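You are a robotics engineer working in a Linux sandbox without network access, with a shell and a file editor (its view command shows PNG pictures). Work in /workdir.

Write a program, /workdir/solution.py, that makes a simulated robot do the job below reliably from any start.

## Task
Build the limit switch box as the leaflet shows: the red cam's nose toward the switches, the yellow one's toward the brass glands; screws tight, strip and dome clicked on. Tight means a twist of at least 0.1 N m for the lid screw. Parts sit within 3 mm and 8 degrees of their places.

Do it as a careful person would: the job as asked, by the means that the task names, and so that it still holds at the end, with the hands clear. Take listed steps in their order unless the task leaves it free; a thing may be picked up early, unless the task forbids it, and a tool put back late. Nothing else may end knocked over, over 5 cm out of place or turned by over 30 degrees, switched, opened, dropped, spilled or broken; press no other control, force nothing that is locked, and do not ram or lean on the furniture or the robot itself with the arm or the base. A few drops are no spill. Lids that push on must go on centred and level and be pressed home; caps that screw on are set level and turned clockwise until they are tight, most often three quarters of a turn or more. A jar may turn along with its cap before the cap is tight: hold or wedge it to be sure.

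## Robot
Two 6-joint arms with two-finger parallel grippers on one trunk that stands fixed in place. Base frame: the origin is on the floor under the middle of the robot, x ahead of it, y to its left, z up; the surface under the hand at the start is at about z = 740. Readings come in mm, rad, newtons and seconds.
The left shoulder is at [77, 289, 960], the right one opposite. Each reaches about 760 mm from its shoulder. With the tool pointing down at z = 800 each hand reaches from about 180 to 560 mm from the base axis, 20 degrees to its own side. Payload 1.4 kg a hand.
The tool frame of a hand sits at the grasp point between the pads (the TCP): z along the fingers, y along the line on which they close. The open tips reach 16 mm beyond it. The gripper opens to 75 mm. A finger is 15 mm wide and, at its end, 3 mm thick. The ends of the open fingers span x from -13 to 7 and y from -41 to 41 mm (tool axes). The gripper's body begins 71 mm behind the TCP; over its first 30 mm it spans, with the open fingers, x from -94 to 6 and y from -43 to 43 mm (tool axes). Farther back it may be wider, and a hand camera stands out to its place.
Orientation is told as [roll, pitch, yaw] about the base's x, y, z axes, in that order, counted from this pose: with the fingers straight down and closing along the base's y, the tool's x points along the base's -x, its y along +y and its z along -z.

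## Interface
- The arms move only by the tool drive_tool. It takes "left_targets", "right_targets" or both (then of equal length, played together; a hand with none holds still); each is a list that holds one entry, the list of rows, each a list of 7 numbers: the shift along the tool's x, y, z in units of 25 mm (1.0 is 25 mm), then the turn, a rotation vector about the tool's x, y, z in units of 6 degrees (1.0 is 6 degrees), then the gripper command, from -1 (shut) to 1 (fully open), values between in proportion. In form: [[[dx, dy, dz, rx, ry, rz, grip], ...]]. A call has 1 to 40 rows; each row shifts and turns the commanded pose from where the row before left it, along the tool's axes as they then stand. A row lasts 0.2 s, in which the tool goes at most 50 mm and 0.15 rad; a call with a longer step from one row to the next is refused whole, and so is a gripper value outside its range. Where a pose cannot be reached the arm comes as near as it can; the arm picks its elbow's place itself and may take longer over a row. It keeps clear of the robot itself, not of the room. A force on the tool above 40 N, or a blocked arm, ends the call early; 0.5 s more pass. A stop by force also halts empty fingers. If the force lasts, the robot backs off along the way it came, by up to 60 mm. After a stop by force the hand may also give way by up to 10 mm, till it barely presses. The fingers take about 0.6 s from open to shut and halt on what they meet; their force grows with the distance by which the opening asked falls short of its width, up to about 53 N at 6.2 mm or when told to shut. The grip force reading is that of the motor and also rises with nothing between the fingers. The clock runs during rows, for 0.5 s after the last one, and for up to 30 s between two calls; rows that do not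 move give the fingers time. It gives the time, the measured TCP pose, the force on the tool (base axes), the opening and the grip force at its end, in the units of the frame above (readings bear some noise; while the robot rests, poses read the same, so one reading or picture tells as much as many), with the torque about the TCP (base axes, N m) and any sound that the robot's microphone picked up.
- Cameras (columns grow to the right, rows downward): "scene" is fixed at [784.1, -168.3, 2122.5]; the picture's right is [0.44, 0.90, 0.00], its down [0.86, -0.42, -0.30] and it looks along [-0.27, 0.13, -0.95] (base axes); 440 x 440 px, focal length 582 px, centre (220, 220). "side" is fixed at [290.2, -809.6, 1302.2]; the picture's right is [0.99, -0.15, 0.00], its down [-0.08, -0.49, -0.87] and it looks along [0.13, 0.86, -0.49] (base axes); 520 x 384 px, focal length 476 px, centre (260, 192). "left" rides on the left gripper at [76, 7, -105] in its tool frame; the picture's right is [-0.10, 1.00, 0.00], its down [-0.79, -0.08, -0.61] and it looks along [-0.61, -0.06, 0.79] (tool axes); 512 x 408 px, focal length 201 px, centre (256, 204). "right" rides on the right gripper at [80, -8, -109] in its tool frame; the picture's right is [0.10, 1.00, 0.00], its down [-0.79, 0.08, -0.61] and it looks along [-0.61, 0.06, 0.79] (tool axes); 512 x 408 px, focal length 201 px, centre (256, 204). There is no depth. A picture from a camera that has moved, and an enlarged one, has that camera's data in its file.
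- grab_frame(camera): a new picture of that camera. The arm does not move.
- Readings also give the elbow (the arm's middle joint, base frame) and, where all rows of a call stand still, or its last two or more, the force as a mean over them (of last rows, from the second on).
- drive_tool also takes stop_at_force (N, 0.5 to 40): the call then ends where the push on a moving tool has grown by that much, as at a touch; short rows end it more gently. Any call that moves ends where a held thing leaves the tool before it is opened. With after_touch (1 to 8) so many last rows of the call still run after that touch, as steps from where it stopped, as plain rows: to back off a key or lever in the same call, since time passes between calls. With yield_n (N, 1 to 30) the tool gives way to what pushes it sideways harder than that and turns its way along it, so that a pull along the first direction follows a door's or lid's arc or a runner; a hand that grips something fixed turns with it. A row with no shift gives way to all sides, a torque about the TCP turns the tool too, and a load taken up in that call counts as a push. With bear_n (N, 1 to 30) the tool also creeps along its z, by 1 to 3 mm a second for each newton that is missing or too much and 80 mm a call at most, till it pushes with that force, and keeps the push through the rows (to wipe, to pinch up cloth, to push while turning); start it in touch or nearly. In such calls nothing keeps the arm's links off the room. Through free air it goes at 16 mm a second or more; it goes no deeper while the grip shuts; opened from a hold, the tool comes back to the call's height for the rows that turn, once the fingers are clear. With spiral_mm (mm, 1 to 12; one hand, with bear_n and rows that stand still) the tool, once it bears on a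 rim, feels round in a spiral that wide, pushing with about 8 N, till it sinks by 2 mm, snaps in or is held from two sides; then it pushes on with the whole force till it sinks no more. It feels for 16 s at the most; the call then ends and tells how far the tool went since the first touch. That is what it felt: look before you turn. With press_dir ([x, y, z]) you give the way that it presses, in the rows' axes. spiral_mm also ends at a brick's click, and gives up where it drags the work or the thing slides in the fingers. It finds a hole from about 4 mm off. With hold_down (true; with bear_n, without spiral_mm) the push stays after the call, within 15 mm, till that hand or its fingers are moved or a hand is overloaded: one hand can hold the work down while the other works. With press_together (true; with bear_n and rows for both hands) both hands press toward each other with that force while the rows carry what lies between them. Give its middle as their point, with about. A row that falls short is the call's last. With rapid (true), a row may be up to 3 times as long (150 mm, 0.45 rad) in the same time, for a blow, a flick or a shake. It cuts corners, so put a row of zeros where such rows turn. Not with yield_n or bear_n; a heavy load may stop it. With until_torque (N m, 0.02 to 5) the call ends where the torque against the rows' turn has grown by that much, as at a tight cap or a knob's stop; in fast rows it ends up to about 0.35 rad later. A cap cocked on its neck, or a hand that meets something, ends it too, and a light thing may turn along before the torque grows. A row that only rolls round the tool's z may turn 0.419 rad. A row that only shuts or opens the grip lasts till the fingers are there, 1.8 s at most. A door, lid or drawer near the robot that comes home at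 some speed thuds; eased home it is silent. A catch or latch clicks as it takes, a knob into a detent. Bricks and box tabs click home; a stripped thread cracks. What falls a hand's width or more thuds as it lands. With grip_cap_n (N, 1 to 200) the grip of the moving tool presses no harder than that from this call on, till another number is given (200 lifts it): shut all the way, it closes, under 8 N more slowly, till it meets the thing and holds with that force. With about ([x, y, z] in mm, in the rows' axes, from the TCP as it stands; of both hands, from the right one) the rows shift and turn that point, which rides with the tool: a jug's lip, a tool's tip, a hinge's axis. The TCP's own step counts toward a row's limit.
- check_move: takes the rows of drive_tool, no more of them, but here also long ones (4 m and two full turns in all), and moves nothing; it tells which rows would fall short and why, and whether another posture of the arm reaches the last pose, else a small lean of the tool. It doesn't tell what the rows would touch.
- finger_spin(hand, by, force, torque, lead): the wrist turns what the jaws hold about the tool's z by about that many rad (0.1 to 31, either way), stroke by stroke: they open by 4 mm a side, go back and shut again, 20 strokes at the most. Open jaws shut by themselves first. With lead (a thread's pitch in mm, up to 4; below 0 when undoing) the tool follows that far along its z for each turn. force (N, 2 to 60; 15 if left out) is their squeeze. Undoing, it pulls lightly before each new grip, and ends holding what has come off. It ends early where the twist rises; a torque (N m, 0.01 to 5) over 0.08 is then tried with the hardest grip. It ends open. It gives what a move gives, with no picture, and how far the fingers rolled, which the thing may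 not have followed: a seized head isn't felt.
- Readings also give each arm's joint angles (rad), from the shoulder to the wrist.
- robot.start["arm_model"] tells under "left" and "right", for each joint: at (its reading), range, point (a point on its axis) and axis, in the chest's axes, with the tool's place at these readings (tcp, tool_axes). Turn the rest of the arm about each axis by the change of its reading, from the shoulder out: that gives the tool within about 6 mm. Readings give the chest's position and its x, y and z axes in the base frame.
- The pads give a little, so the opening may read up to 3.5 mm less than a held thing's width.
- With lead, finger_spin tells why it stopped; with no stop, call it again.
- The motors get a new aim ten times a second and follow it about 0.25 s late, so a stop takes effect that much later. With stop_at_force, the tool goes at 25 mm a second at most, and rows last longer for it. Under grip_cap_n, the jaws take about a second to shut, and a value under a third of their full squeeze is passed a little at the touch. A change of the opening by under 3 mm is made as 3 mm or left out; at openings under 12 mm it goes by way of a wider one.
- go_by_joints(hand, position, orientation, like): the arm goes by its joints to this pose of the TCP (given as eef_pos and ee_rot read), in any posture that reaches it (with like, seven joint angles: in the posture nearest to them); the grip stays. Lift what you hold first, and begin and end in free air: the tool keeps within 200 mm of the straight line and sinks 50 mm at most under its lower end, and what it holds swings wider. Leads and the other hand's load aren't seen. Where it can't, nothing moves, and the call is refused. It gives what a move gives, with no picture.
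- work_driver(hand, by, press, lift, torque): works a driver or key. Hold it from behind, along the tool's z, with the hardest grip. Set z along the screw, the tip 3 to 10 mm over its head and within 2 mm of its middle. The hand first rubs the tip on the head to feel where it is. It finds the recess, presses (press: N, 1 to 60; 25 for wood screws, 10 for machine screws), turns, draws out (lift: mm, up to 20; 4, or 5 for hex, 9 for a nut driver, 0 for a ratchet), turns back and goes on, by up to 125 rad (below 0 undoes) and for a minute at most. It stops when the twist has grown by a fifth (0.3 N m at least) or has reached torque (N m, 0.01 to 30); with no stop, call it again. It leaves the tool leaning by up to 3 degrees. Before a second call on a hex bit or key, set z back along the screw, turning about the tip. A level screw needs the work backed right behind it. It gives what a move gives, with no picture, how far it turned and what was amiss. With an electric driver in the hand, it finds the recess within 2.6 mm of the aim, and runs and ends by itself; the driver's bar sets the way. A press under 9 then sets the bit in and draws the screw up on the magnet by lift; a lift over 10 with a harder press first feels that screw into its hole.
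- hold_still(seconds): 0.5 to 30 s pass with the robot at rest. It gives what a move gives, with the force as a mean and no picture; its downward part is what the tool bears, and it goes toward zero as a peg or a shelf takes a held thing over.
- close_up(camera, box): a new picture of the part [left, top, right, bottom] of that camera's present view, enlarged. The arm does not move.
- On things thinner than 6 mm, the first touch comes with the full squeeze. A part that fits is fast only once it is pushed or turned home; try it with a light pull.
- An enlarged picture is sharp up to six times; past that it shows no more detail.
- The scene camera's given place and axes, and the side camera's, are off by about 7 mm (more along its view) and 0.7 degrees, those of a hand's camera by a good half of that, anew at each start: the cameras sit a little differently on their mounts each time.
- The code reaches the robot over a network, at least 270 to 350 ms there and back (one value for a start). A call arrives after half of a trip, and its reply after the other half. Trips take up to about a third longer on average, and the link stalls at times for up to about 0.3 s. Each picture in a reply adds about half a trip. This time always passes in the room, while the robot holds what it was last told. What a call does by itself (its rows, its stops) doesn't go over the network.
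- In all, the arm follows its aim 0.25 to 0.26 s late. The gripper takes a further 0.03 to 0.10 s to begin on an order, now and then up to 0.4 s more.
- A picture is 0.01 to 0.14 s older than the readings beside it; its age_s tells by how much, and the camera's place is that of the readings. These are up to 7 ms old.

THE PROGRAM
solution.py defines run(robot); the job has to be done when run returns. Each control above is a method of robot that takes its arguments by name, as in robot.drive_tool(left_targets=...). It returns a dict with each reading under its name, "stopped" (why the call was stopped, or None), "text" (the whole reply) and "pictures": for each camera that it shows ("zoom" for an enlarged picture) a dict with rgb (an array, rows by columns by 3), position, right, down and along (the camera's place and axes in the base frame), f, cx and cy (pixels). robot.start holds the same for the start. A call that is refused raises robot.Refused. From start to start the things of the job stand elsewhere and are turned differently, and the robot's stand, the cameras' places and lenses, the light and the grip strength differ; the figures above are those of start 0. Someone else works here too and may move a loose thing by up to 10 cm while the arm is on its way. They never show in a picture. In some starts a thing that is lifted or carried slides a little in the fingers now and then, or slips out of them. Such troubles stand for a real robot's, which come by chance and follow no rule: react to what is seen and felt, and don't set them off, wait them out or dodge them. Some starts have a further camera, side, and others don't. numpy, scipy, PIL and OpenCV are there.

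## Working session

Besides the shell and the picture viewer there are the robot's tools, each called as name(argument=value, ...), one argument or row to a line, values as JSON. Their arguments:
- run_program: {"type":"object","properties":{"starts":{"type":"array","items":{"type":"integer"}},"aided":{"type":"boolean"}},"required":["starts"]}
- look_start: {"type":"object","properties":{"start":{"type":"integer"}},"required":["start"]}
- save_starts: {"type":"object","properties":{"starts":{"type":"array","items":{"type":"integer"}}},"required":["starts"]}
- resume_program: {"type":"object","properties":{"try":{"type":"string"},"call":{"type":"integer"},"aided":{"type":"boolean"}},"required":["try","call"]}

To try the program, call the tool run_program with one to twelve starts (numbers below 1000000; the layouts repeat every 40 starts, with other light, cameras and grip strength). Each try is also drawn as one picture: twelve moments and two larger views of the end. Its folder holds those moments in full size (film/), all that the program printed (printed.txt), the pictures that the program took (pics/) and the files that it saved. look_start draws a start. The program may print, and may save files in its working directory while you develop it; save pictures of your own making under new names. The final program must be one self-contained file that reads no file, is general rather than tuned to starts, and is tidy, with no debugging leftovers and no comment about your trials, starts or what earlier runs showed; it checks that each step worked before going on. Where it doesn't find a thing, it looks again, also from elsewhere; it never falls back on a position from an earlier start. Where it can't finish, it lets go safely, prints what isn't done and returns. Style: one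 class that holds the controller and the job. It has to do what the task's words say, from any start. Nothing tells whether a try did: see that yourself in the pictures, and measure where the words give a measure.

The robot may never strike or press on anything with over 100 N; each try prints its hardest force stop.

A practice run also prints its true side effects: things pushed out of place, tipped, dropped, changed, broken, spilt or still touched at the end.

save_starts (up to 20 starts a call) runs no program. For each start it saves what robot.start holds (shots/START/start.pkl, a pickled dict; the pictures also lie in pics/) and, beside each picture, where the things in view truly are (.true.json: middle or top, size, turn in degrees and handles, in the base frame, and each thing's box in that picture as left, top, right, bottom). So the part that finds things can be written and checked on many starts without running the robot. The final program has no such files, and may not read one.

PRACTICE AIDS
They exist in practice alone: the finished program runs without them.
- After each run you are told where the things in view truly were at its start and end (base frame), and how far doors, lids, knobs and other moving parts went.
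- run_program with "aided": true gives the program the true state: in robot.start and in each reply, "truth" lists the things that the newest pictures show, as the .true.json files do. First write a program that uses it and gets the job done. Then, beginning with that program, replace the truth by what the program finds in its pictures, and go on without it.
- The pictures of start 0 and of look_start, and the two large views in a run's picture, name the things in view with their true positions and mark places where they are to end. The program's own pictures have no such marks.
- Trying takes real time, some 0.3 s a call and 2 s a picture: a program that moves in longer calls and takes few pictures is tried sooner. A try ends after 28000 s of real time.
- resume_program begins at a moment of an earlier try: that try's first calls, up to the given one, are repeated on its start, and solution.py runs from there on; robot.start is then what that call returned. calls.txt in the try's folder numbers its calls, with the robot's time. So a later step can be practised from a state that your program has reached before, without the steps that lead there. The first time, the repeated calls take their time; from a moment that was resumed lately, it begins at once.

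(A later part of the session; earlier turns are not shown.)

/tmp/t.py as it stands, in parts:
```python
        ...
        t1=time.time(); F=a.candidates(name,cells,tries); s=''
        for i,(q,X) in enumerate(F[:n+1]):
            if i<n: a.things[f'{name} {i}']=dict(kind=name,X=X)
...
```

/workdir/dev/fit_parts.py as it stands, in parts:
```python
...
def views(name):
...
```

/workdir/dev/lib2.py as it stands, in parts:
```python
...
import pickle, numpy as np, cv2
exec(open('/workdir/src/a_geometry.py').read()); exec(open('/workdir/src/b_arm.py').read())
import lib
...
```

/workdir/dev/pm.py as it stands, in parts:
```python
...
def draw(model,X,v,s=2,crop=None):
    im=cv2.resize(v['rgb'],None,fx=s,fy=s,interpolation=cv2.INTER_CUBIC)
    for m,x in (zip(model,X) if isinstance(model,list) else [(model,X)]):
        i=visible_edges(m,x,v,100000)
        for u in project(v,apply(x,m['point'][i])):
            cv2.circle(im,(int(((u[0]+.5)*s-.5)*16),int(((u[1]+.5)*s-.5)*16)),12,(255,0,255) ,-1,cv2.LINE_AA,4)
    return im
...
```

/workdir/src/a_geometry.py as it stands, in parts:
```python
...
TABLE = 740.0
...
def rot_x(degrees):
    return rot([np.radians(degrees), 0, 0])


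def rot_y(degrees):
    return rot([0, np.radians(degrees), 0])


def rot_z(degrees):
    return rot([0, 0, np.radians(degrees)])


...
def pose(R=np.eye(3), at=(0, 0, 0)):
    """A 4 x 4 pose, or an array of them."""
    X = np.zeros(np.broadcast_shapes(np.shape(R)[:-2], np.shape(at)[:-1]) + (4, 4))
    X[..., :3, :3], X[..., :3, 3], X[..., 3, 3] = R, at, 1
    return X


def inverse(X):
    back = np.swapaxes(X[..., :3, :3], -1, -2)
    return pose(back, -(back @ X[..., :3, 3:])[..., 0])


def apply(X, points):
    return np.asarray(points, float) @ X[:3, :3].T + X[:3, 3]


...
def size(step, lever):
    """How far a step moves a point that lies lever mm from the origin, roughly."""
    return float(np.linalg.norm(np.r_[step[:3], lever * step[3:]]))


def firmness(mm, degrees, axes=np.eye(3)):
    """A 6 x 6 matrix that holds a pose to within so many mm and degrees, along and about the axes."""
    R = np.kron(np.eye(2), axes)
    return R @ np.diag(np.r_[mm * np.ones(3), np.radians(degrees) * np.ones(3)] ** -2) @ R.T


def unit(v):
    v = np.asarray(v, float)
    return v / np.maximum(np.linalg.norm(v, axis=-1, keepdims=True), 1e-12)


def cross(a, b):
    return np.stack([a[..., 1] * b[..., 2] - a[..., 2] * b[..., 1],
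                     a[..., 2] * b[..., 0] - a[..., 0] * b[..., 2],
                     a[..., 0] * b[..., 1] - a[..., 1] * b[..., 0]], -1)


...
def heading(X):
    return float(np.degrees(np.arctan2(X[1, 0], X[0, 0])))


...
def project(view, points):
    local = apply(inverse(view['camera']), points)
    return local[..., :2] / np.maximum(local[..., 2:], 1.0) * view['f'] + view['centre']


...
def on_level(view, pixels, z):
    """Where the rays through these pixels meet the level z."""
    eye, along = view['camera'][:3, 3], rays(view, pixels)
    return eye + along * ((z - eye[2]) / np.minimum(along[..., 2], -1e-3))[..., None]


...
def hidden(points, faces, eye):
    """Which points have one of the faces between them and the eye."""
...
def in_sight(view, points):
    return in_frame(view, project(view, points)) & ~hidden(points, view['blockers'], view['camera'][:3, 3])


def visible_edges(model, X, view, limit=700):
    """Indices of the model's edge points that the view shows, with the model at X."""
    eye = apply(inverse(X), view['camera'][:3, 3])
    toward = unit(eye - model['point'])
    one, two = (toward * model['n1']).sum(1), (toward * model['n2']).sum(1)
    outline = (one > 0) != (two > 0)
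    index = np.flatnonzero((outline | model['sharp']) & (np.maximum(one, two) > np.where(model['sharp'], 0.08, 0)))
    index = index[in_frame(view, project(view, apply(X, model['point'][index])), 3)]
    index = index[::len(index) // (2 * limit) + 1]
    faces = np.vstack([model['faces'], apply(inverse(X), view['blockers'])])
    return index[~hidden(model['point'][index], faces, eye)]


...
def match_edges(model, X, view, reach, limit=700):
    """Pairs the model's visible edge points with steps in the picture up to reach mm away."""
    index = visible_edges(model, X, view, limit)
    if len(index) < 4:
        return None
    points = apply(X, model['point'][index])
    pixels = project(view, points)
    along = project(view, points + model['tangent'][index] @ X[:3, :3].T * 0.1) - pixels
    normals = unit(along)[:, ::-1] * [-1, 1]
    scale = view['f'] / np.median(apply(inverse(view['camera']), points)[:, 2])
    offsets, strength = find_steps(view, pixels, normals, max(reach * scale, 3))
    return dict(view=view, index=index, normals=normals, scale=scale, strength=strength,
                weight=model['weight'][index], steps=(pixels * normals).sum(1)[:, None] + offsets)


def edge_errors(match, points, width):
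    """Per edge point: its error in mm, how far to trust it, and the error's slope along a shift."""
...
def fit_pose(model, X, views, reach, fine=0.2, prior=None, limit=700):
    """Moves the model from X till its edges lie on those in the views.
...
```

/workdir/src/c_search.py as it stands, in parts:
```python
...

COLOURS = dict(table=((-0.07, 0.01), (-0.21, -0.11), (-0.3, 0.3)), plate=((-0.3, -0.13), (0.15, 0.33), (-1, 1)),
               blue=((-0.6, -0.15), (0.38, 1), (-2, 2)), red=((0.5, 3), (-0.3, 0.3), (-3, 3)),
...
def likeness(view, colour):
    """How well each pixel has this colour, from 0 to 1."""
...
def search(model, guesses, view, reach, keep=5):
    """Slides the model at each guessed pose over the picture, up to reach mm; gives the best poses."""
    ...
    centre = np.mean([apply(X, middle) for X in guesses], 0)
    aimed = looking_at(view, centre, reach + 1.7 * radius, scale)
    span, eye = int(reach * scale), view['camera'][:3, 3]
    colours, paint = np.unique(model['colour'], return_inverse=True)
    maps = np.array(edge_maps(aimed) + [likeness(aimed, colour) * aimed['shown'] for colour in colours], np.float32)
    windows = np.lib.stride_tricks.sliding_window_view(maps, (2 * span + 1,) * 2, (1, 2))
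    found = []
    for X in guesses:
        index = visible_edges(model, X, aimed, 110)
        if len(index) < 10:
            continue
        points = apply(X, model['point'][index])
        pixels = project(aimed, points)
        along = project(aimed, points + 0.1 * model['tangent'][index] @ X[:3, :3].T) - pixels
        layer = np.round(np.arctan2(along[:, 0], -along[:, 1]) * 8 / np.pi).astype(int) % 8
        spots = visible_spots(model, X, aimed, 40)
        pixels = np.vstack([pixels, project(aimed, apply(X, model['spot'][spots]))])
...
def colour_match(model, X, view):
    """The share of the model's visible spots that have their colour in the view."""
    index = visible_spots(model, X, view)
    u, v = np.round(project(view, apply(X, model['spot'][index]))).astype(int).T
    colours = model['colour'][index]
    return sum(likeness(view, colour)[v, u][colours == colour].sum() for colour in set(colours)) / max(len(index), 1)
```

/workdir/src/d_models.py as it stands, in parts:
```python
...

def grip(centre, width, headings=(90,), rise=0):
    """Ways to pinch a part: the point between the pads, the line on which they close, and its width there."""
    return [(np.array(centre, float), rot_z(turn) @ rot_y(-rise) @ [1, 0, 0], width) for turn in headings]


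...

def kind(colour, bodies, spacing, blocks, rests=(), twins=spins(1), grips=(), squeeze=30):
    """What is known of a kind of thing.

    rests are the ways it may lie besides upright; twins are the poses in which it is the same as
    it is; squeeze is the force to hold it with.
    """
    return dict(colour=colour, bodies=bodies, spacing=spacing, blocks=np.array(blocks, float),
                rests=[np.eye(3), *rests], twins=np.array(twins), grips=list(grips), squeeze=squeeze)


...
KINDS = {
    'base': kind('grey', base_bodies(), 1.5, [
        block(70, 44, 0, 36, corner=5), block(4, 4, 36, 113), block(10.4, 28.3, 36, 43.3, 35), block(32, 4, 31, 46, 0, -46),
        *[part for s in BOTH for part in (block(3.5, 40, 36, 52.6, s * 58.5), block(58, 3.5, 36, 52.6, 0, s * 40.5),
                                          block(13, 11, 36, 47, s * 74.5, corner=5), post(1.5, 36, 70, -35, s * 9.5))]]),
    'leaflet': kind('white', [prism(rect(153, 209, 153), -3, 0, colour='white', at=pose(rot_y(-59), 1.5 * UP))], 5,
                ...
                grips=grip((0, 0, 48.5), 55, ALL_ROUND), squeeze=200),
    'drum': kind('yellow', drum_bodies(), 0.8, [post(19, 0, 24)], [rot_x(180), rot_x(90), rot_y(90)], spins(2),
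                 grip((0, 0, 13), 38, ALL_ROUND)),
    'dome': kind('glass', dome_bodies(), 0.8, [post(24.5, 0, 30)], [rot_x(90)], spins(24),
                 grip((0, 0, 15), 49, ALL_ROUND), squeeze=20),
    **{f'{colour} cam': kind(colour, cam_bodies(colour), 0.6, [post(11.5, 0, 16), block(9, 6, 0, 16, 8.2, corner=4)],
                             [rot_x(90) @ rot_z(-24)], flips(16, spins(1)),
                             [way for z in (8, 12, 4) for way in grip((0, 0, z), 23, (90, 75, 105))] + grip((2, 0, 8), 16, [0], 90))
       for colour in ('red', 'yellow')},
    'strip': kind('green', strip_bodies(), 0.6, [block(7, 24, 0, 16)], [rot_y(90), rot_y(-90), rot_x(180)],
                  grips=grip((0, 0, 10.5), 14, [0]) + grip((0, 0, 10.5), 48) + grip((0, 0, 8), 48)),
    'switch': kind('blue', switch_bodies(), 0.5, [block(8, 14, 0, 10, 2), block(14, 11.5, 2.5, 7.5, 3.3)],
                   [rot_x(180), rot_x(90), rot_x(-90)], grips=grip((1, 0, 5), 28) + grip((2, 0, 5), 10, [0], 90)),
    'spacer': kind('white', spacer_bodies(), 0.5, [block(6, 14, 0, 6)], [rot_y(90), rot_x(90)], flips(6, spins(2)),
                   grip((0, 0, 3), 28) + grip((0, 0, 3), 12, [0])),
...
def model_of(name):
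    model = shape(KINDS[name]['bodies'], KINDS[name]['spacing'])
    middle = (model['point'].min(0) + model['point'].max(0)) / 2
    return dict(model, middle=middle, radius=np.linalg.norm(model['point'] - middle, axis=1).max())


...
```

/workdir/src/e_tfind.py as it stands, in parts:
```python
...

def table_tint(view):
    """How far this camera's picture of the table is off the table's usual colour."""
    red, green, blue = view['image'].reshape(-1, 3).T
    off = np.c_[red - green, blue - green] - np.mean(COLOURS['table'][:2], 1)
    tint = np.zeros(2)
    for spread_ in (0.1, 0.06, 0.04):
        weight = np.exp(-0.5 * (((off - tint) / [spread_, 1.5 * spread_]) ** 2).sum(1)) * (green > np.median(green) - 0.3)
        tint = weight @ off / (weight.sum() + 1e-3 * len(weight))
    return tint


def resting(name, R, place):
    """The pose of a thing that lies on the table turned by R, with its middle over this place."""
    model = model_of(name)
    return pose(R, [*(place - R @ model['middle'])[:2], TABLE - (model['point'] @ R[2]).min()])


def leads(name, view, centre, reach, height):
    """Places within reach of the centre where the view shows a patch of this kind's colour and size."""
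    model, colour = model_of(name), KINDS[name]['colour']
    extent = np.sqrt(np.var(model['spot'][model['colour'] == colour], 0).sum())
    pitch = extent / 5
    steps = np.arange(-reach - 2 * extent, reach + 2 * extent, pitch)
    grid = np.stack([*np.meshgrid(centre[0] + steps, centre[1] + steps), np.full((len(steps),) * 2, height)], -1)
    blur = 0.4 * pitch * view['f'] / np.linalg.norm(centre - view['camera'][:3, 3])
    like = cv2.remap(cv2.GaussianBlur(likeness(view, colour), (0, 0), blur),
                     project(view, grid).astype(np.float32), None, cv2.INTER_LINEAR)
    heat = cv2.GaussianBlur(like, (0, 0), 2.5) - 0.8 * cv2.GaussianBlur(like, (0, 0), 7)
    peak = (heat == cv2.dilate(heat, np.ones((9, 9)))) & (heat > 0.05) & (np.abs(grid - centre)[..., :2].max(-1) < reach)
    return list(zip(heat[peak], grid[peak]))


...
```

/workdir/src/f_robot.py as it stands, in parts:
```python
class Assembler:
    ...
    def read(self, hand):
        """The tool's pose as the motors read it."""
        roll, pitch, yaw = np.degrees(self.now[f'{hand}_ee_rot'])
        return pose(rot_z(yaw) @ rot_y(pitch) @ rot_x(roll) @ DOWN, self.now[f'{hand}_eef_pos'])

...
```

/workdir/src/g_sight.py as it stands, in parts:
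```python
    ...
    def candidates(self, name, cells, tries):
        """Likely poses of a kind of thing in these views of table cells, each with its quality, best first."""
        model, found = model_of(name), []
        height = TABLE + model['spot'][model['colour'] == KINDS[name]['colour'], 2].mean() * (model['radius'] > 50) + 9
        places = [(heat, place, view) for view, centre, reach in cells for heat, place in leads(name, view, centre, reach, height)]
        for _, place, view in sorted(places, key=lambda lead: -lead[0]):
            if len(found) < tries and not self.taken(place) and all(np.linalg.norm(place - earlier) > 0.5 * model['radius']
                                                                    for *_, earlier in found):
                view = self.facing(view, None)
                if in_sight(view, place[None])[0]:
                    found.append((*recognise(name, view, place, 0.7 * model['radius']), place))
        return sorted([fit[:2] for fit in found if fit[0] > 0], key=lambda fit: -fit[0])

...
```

```bash
cd /workdir && export OMP_NUM_THREADS=1 OPENBLAS_NUM_THREADS=1; python3 - <<'E'
p='/workdir/src/e_tfind.py'; s=open(p).read()
s=s[:s.index('def leads(')]
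s+='''def leads(name, view, centre, reach):
    """Places within reach of the centre where the view shows a patch of this kind's colour and size."""
    model, colour = model_of(name), KINDS[name]['colour']
    spots = apply(resting(name, KINDS[name]['rests'][0], centre), model['spot'][model['colour'] == colour])
    extent = np.sqrt(np.var(spots, 0).sum())
    pitch = extent / 5
    steps = np.arange(-reach - 3 * extent, reach + 3 * extent, pitch)
    grid = np.stack(np.broadcast_arrays(*np.meshgrid(centre[0] + steps, centre[1] + steps), spots[:, 2].mean() + 6), -1)
    blur = 0.4 * pitch * view['f'] / np.linalg.norm(centre - view['camera'][:3, 3])

    def level(like):
        return cv2.remap(cv2.GaussianBlur(like, (0, 0), blur), project(view, grid).astype(np.float32), None, cv2.INTER_LINEAR)

    like = level(likeness(view, colour))
    heat = cv2.GaussianBlur(like, (0, 0), 2.5) - 0.8 * cv2.GaussianBlur(like, (0, 0), 7)
    if model['radius'] < SMALL:
        ground = cv2.GaussianBlur(level(np.maximum(likeness(view, 'table'), likeness(view, 'plate'))), (0, 0), 9)
        heat *= np.clip(2.5 * ground - 0.5, 0, 1)
    peak = (heat == cv2.dilate(heat, np.ones((9, 9)))) & (heat > 0.04) & (np.abs(grid - centre)[..., :2].max(-1) < reach)
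    return list(zip(heat[peak], grid[peak]))


def judge(name, X, views):
    """How well a pose fits the views.

    First its quality, about 1 for a good fit: the share of its edges and colours that are found.
    Then its evidence, for choosing between poses of one thing: how much of the pictures it explains.
    """
    model, marks = model_of(name), []
    for view in views:
        match = match_edges(model, X, view, 3 * model['fine'], 250)
        if match:
            points = apply(X, model['point'][match['index']])
            found = edge_errors(match, points, 1.5 * model['fine'])[3]
            along = model['tangent'][match['index']] @ X[:3, :3].T
            length = match['weight'] * np.linalg.norm(cross(along, unit(points - view['camera'][:3, 3])), axis=1)
            length *= model['spacing'] * (len(model['point']) * 0 + match['stride']) / (10 * model['radius'])
            shown = in_sight(view, apply(X, model['point'][::len(model['point']) // 60])).mean()
            colours = 0.3 * colour_match(model, X, view)
            marks.append((found @ length / length.sum() + colours, (found - 0.4) @ length + colours * shown, shown))
    if not marks:
        return 0.0, -1.0
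    quality, evidence, shown = np.array(marks).T
    return quality @ shown / (shown.sum() + 1e-6) * min(1.0, 0.4 + shown.max()), evidence.sum() / len(views)


def recognise(name, view, place, reach):
    """The best fit in one view of a thing that lies about this place: its evidence and pose."""
    model, best = model_of(name), (-1.0, None)
    small = model['radius'] < SMALL
    for number, rest in enumerate(KINDS[name]['rests']):
        round_ = len(KINDS[name]['twins']) > 4 and abs(rest[2, 2]) > 0.99
        guesses = [resting(name, rot_z(turn) @ rest, place) for turn in range(0, 1 if round_ else 360, 15 if small else 10)]
        level = apply(guesses[0], model['middle'])[2]
        for X in search(model, guesses, view, reach, 3 if small else 6):
            R = rot_z(heading(X @ pose(rest.T))) @ rest
            X = resting(name, R, on_level(view, project(view, apply(X, model['middle'])), level))
            prior = X, firmness([30, 30, 6], [12, 12, 30] if small else [2, 2, 20])
            X = fit_pose(model, X, [view], 0.2 * model['radius'], 2 * model['fine'], prior, 150)[0]
            best = max(best, (judge(name, X, [view])[1] - 0.04 * (number > 0), X), key=lambda fit: fit[0])
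    return best
'''
s=s.replace("(len(model['point']) * 0 + match['stride'])","match['stride']")
s=s.replace("def table_tint(view):","SMALL = 50.0     # things of a lesser radius may lie any way up\n\n\ndef table_tint(view):")
open(p,'w').write(s)
p='/workdir/src/a_geometry.py'; s=open(p).read()
s=s.replace('''    """Indices of the model's edge points that the view shows, with the model at X."""''','''    """Indices of the model's edge points that the view shows with the model at X, and how far they are thinned."""''')
s=s.replace('''    index = index[::len(index) // (2 * limit) + 1]
    faces = np.vstack([model['faces'], apply(inverse(X), view['blockers'])])
    return index[~hidden(model['point'][index], faces, eye)]''','''    stride = len(index) // (2 * limit) + 1
    index = index[::stride]
    faces = np.vstack([model['faces'], apply(inverse(X), view['blockers'])])
    return index[~hidden(model['point'][index], faces, eye)], stride''')
s=s.replace("    index = visible_edges(model, X, view, limit)\n","    index, stride = visible_edges(model, X, view, limit)\n").replace("return dict(view=view, index=index,","return dict(view=view, index=index, stride=stride,")
open(p,'w').write(s)
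p='/workdir/src/c_search.py'; s=open(p).read()
s=s.replace("visible_edges(model, X, aimed, 110)","visible_edges(model, X, aimed, 110)[0]").replace("(-0.21, -0.11), (-0.3, 0.3))","(-0.21, -0.11), (-0.7, 0.4))")
open(p,'w').write(s)
p='/workdir/dev/pm.py'; s=open(p).read()
s=s.replace("visible_edges(m,x,v,100000)","visible_edges(m,x,v,100000)[0]"); open(p,'w').write(s)
p='/workdir/src/d_models.py'; s=open(p).read()
s=s.replace("rests=(), twins","rests=(UPRIGHT,), twins").replace("rests=[np.eye(3), *rests]","rests=rests").replace("def grip(centre","UPRIGHT = np.eye(3)\n\n\ndef grip(centre")
s=s.replace("rests are the ways it may lie besides upright; twins","rests are the ways it may lie, the usual one first; twins")
for a in ("[rot_x(180), rot_x(90), rot_y(90)]","[rot_x(90)], spins","[rot_x(90) @ rot_z(-24)]","[rot_y(90), rot_y(-90), rot_x(180)]","[rot_x(180), rot_x(90), rot_x(-90)]","[rot_y(90), rot_x(90)], flips"):
    assert a in s; s=s.replace(a,"[UPRIGHT, "+a[1:])
s=s.replace('''    return dict(model, middle=middle, radius=np.linalg.norm(model['point'] - middle, axis=1).max())''','''    radius, spacing = np.linalg.norm(model['point'] - middle, axis=1).max(), KINDS[name]['spacing']
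    return dict(model, middle=middle, radius=radius, spacing=spacing, fine=max(0.2, 0.25 * spacing))''')
open(p,'w').write(s)
p='/workdir/src/g_sight.py'; s=open(p).read()
s=s.replace('''        height = TABLE + model['spot'][model['colour'] == KINDS[name]['colour'], 2].mean() * (model['radius'] > 50) + 9
''','').replace("leads(name, view, centre, reach, height)","leads(name, view, centre, reach)")
s=s.replace('''                    found.append((*recognise(name, view, place, 0.7 * model['radius']), place))
        return sorted([fit[:2] for fit in found if fit[0] > 0], key=lambda fit: -fit[0])''','''                    evidence, X = recognise(name, view, place, 0.7 * model['radius'])
                    found.append((evidence, X, X is not None and judge(name, X, [view])[0], place))
        return sorted([fit[:3] for fit in found if fit[0] > 0], key=lambda fit: -fit[0])''')
open(p,'w').write(s)
E
sed -i 's/for i,(q,X) in enumerate/for i,(q,X,qq) in enumerate/; s/{q:.2f}/{q:.2f}:{qq:.2f}/g' /tmp/t.py; cp /tmp/t.py dev/t_find.py; python3 dev/t_find.py | cut -c1-170
```

```text
011_start0 {'left': array([0.02, 0.05]), 'right': array([0.07, 0.01])}
   base  0.89:0.88 [-1. -6. -2.] yaw 0 tilt 0/0 | 1.2s
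   driver  0.49:1.03 [  1.  -0. -49.] yaw 91 tilt 1/0 | 0.4s
   leaflet  0.46:1.07 [-20.  -6.  -5.] yaw 92 tilt 1/0 | (0.31:1.02 [737.  74. 871.] 5) 0.8s
   lid  0.68:0.95 [-5. -6. -8.] yaw 1 tilt 4/4 | (0.00:0.47 [180.  14. 769.] 114) 0.7s
   tube plate  (0.53:0.93 [ 489. -249.  743.] 4) (0.24:0.77 [380. 255. 748.] -177) 0.5s
   rib plate  (0.42:0.92 [409. 256. 740.] 3) (0.25:0.65 [1203.  365.  750.] -89) 0.7s
   drum  0.80:1.05 [-1. -3.  0.] yaw 0 tilt 1/0 | (0.05:0.49 [ 712. -645.  752.] 90) 1.2s
   dome  0.32:0.77 [-112.  481.   14.] yaw -99 tilt 85/15 | (0.28:0.73 [341. 168. 768.] -176) 0.6s
   red cam  0.74:1.07 [-7.  8. -9.] yaw 1 tilt 3/0 | 0.3s
   yellow cam  0.60:0.96 [-8.  0. -1.] yaw 0 tilt 2/0 | (0.21:0.89 [378. 275. 775.] 0) 0.6s
   strip  0.48:1.20 [-4. -1.  1.] yaw 180 tilt 178/0 | 0.5s
   switch  0.84:1.01 [-5.  3. -4.] yaw 1 tilt 1/0 | 0.73:1.07 [-6.  3.  0.] yaw 1 tilt 9/14 | 0.9s
   spacer  0.54:0.96 [-8.  4.  3.] yaw -1 tilt 5/0 | (0.39:0.86 [691. 548. 751.] -178) 0.8s
   screw  0.32:0.75 [ 1. -0. -5.] yaw 99 tilt 76/78 | 0.23:0.61 [-23. 180.   5.] yaw -119 tilt 71/78 | (0.20:0.56 [185. 325. 742.] -77) 1.0s
011_start2 {'left': array([0.  , 0.05]), 'right': array([0.02, 0.08])}
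   base  0.88:0.89 [-3. -1. -1.] yaw 1 tilt 1/0 | 0.9s
   driver  0.35:1.14 [ -7.   5. -45.] yaw 91 tilt 2/0 | 0.2s
   leaflet  0.29:0.68 [ 319. -120.   -3.] yaw 146 tilt 5/0 | 0.2s
   lid  0.77:1.02 [-11.  -4.  -6.] yaw 180 tilt 4/4 | 0.7s
   tube plate  (0.58:1.00 [ 446. -153.  743.] 7) 0.4s
   rib plate  (0.42:0.78 [1339.  551.  744.] -129) (0.13:0.60 [ 441. -127.  749.] 97) 0.4s
   drum  0.85:1.06 [-6. -6. -7.] yaw -180 tilt 1/0 | (0.15:0.53 [ 631. -553.  739.] -84) 1.6s
   dome  0.73:0.99 [-4. -4. -3.] yaw 81 tilt 2/0 | (0.33:0.89 [527. -53. 766.] -84) 0.6s
   red cam  0.59:1.02 [-4. -2.  1.] yaw -0 tilt 2/0 | (0.10:0.54 [684. 242. 751.] -179) 1.0s
   yellow cam  0.69:1.03 [-4. -0. -4.] yaw 1 tilt 0/0 | (0.32:0.70 [638. 169. 743.] 67) 0.8s
   strip  0.50:1.22 [-6.  0.  1.] yaw 180 tilt 178/0 | (0.30:0.79 [697. 243. 745.] 143) 1.4s
   switch  0.79:1.04 [-6.  2. -2.] yaw 0 tilt 3/0 | 0.79:1.06 [-6.  2. -1.] yaw -1 tilt 5/0 | 0.9s
   spacer  0.57:1.13 [-6.  0. -1.] yaw -180 tilt 6/0 | (0.46:1.01 [638. -10. 749.] -46) 1.0s
   screw  0.26:0.65 [-139.  -98.   -1.] yaw 13 tilt 82/78 | 0.23:0.62 [-125.  -96.   -3.] yaw -109 tilt 83/78 | (0.22:0.63 [160. -20. 752.] -27) 1.0s
011_start13 {'left': array([0.01, 0.02]), 'right': array([ 0.03, -0.  ])}
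   base  0.73:0.85 [-1.  3. -1.] yaw -1 tilt 0/0 | 0.8s
   driver  0.26:1.00 [  1.   4. -49.] yaw -89 tilt 1/0 | (0.04:0.40 [ 417. -145.  863.] 170) 0.3s
   leaflet  0.32:0.82 [-12. -80. -12.] yaw 95 tilt 3/0 | (0.27:0.78 [828.  -2. 880.] 167) 0.5s
   lid  0.78:0.97 [-6. -2. -2.] yaw -0 tilt 0/0 | (0.00:0.24 [ 729. -264.  768.] -129) 0.7s
   tube plate  (0.47:0.96 [ 427. -277.  745.] -7) (0.37:0.76 [1346.  179.  748.] -17) 0.6s
   rib plate  (0.46:0.92 [440. 236. 742.] -8) (0.30:0.69 [1026.  247.  755.] -105) 0.6s
   drum  0.74:1.00 [-4.  3. -2.] yaw -1 tilt 2/0 | (0.74:1.12 [ 354. -280.  761.] -138) 1.9s
   dome  0.48:0.86 [-7.  4.  1.] yaw 149 tilt 5/0 | (0.30:0.75 [494. 321. 772.] -9) 0.8s
   red cam  0.67:1.04 [-2.  5. -2.] yaw -2 tilt 2/0 | (0.16:0.59 [691.  21. 744.] 75) 1.0s
   yellow cam  0.60:0.96 [-0.  2.  1.] yaw -0 tilt 2/0 | (0.22:0.89 [409. 183. 765.] -173) 1.2s
   strip  0.57:1.04 [-0.  3. -1.] yaw 179 tilt 1/0 | (0.09:0.59 [260. 603. 749.] 173) 0.9s
   switch  0.81:1.02 [ 2.  5. -4.] yaw -1 tilt 1/0 | 0.75:1.07 [-1.  5. -2.] yaw -1 tilt 1/0 | 1.0s
   spacer  0.57:1.12 [-0.  3. -0.] yaw -1 tilt 6/0 | (0.40:0.81 [695.  19. 745.] -17) 1.6s
   screw  0.28:0.68 [-141. -136.    3.] yaw 86 tilt 83/78 | 0.27:0.73 [-118.  -29.   11.] yaw 169 tilt 171/78 | (0.23:0.62 [ 175. -162.  748.] -95) 1.6s
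011_start17 {'left': array([0.04, 0.05]), 'right': array([0.05, 0.05])}
   base  0.98:0.92 [-2. -5. -2.] yaw -1 tilt 1/0 | (0.59:0.86 [357. -60. 795.] -91) 1.0s
   driver  0.38:0.97 [  1.   6. -49.] yaw -91 tilt 0/0 | 0.3s
   leaflet  0.35:0.92 [-10.  -4.  -6.] yaw 92 tilt 3/0 | (0.17:0.69 [558. 353. 874.] 126) 0.5s
   lid  0.71:0.97 [-6. -4. -4.] yaw -1 tilt 0/0 | 1.3s
   tube plate  (0.58:1.00 [ 425. -338.  743.] -2) (0.45:0.83 [1267.  228.  755.] 163) 0.9s
   rib plate  (0.54:0.95 [387. 169. 738.] -2) (0.32:0.72 [1235.  348.  744.] -172) 1.0s
   drum  0.86:1.08 [-3. -2. -3.] yaw -179 tilt 2/0 | (0.07:0.51 [629. 570. 765.] 177) 1.9s
   dome  0.49:0.87 [-9. -1. -3.] yaw -123 tilt 5/0 | (0.25:0.68 [ 506. -244.  767.] -4) 0.7s
   red cam  0.68:1.04 [ 2.  5. -5.] yaw -1 tilt 1/0 | (0.12:0.44 [ 512. -147.  750.] 134) 0.7s
   yellow cam  0.53:0.96 [  5.   2. -14.] yaw 2 tilt 90/90 | (0.37:0.91 [638. 566. 757.] 173) 0.8s
   strip  0.50:1.22 [-3. -3. -5.] yaw -0 tilt 173/0 | 0.6s
   switch  0.93:1.12 [-0.  1. -3.] yaw -1 tilt 15/14 | 0.81:1.02 [-1.  1. -4.] yaw -1 tilt 6/0 | 1.0s
   spacer  0.62:1.08 [  1.   2. -11.] yaw -179 tilt 15/0 | (0.44:0.92 [700. 425. 751.] 176) 1.2s
   screw  0.31:0.71 [-321. -139.    1.] yaw -156 tilt 87/78 | 0.29:0.70 [-178.   33.   11.] yaw 43 tilt 77/78 | (0.23:0.64 [391.   5. 745.] -178) 1.1s
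011_start24 {'left': array([0.03, 0.02]), 'right': array([0.02, 0.01])}
   base  0.73:0.84 [ 4. -2. -1.] yaw -1 tilt 1/0 | (0.22:0.61 [451.   3. 792.] -95) 0.9s
   driver  0.42:0.91 [  5.   4. -49.] yaw 89 tilt 1/0 | 0.4s
   leaflet  0.30:0.76 [ 82. -64. -12.] yaw 72 tilt 4/0 | 0.2s
   lid  0.71:0.98 [-6. -3. -4.] yaw 179 tilt 1/0 | 0.8s
   tube plate  (0.54:0.95 [ 407. -300.  743.] 4) (0.51:0.90 [ 408. -304.  743.] 4) 0.6s
   rib plate  (0.27:0.77 [ 405. -276.  750.] 94) (0.10:0.56 [ 426. -289.  760.] -176) 0.6s
   drum  0.78:1.02 [-8.  1. -2.] yaw -1 tilt 13/13 | (0.12:0.49 [692. 154. 753.] -93) 1.8s
   dome  0.57:1.00 [-6.  2. -0.] yaw 72 tilt 3/11 | (0.30:0.75 [381. 296. 765.] -87) 0.7s
   red cam  0.74:1.06 [  1.   3. -10.] yaw -2 tilt 3/0 | (0.17:0.56 [638.  37. 744.] 119) 0.9s
   yellow cam  0.56:0.94 [ 2. -0.  4.] yaw -0 tilt 3/0 | (0.38:0.86 [717. 160. 737.] 154) 1.1s
   strip  0.52:1.05 [1. 1. 4.] yaw -1 tilt 175/0 | (0.12:0.52 [687.  74. 752.] 56) 1.1s
   switch  0.78:1.10 [2. 3. 1.] yaw -1 tilt 3/0 | 0.78:1.09 [ 3.  3. -1.] yaw -1 tilt 0/0 | 1.1s
   spacer  0.54:1.04 [-4.  1.  1.] yaw -180 tilt 2/0 | (0.27:0.68 [652. 150. 746.] -6) 1.2s
   screw  0.31:0.72 [350. 831.  -4.] yaw 176 tilt 75/78 | 0.28:0.68 [100. 482.  -1.] yaw 176 tilt 74/78 | (0.24:0.64 [618. -90. 745.] 82) 1.3s
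```

```bash
cd /workdir && ls && wc -l src/*.py dev/*.py && cat build.sh
```

```text
build.sh
dev
mont.py
pics
runs
shots
solution.py
src
start0
   374 src/a_geometry.py
   130 src/b_arm.py
   125 src/c_search.py
   163 src/d_models.py
   114 src/e_space.py
    85 src/e_tfind.py
   143 src/f_robot.py
   120 src/g_sight.py
    22 dev/cal.py
    37 dev/exp1.py
    20 dev/fake.py
    40 dev/fit_base.py
    23 dev/fit_base2.py
    31 dev/fit_big.py
    24 dev/fit_dome.py
    30 dev/fit_finger.py
    90 dev/fit_parts.py
    20 dev/kin1.py
    30 dev/kin2.py
    27 dev/kin3.py
    30 dev/kin4.py
    18 dev/kin5.py
   138 dev/lib.py
    32 dev/lib2.py
    80 dev/pm.py
     4 dev/pm0.py
    20 dev/t_find.py
    69 dev/tail.py
    14 dev/viz.py
  2053 total
#!/bin/bash
# build.sh [experiment]: dev build, or the final file with no argument
cd /workdir
if [ -z "$1" ]; then cat src/[a-y]_*.py | grep -v 'self\.note(' > solution.py; else cat src/[a-y]_*.py dev/tail.py dev/$1.py > solution.py; fi
python3 -c "import ast;ast.parse(open('/workdir/solution.py').read())"
```

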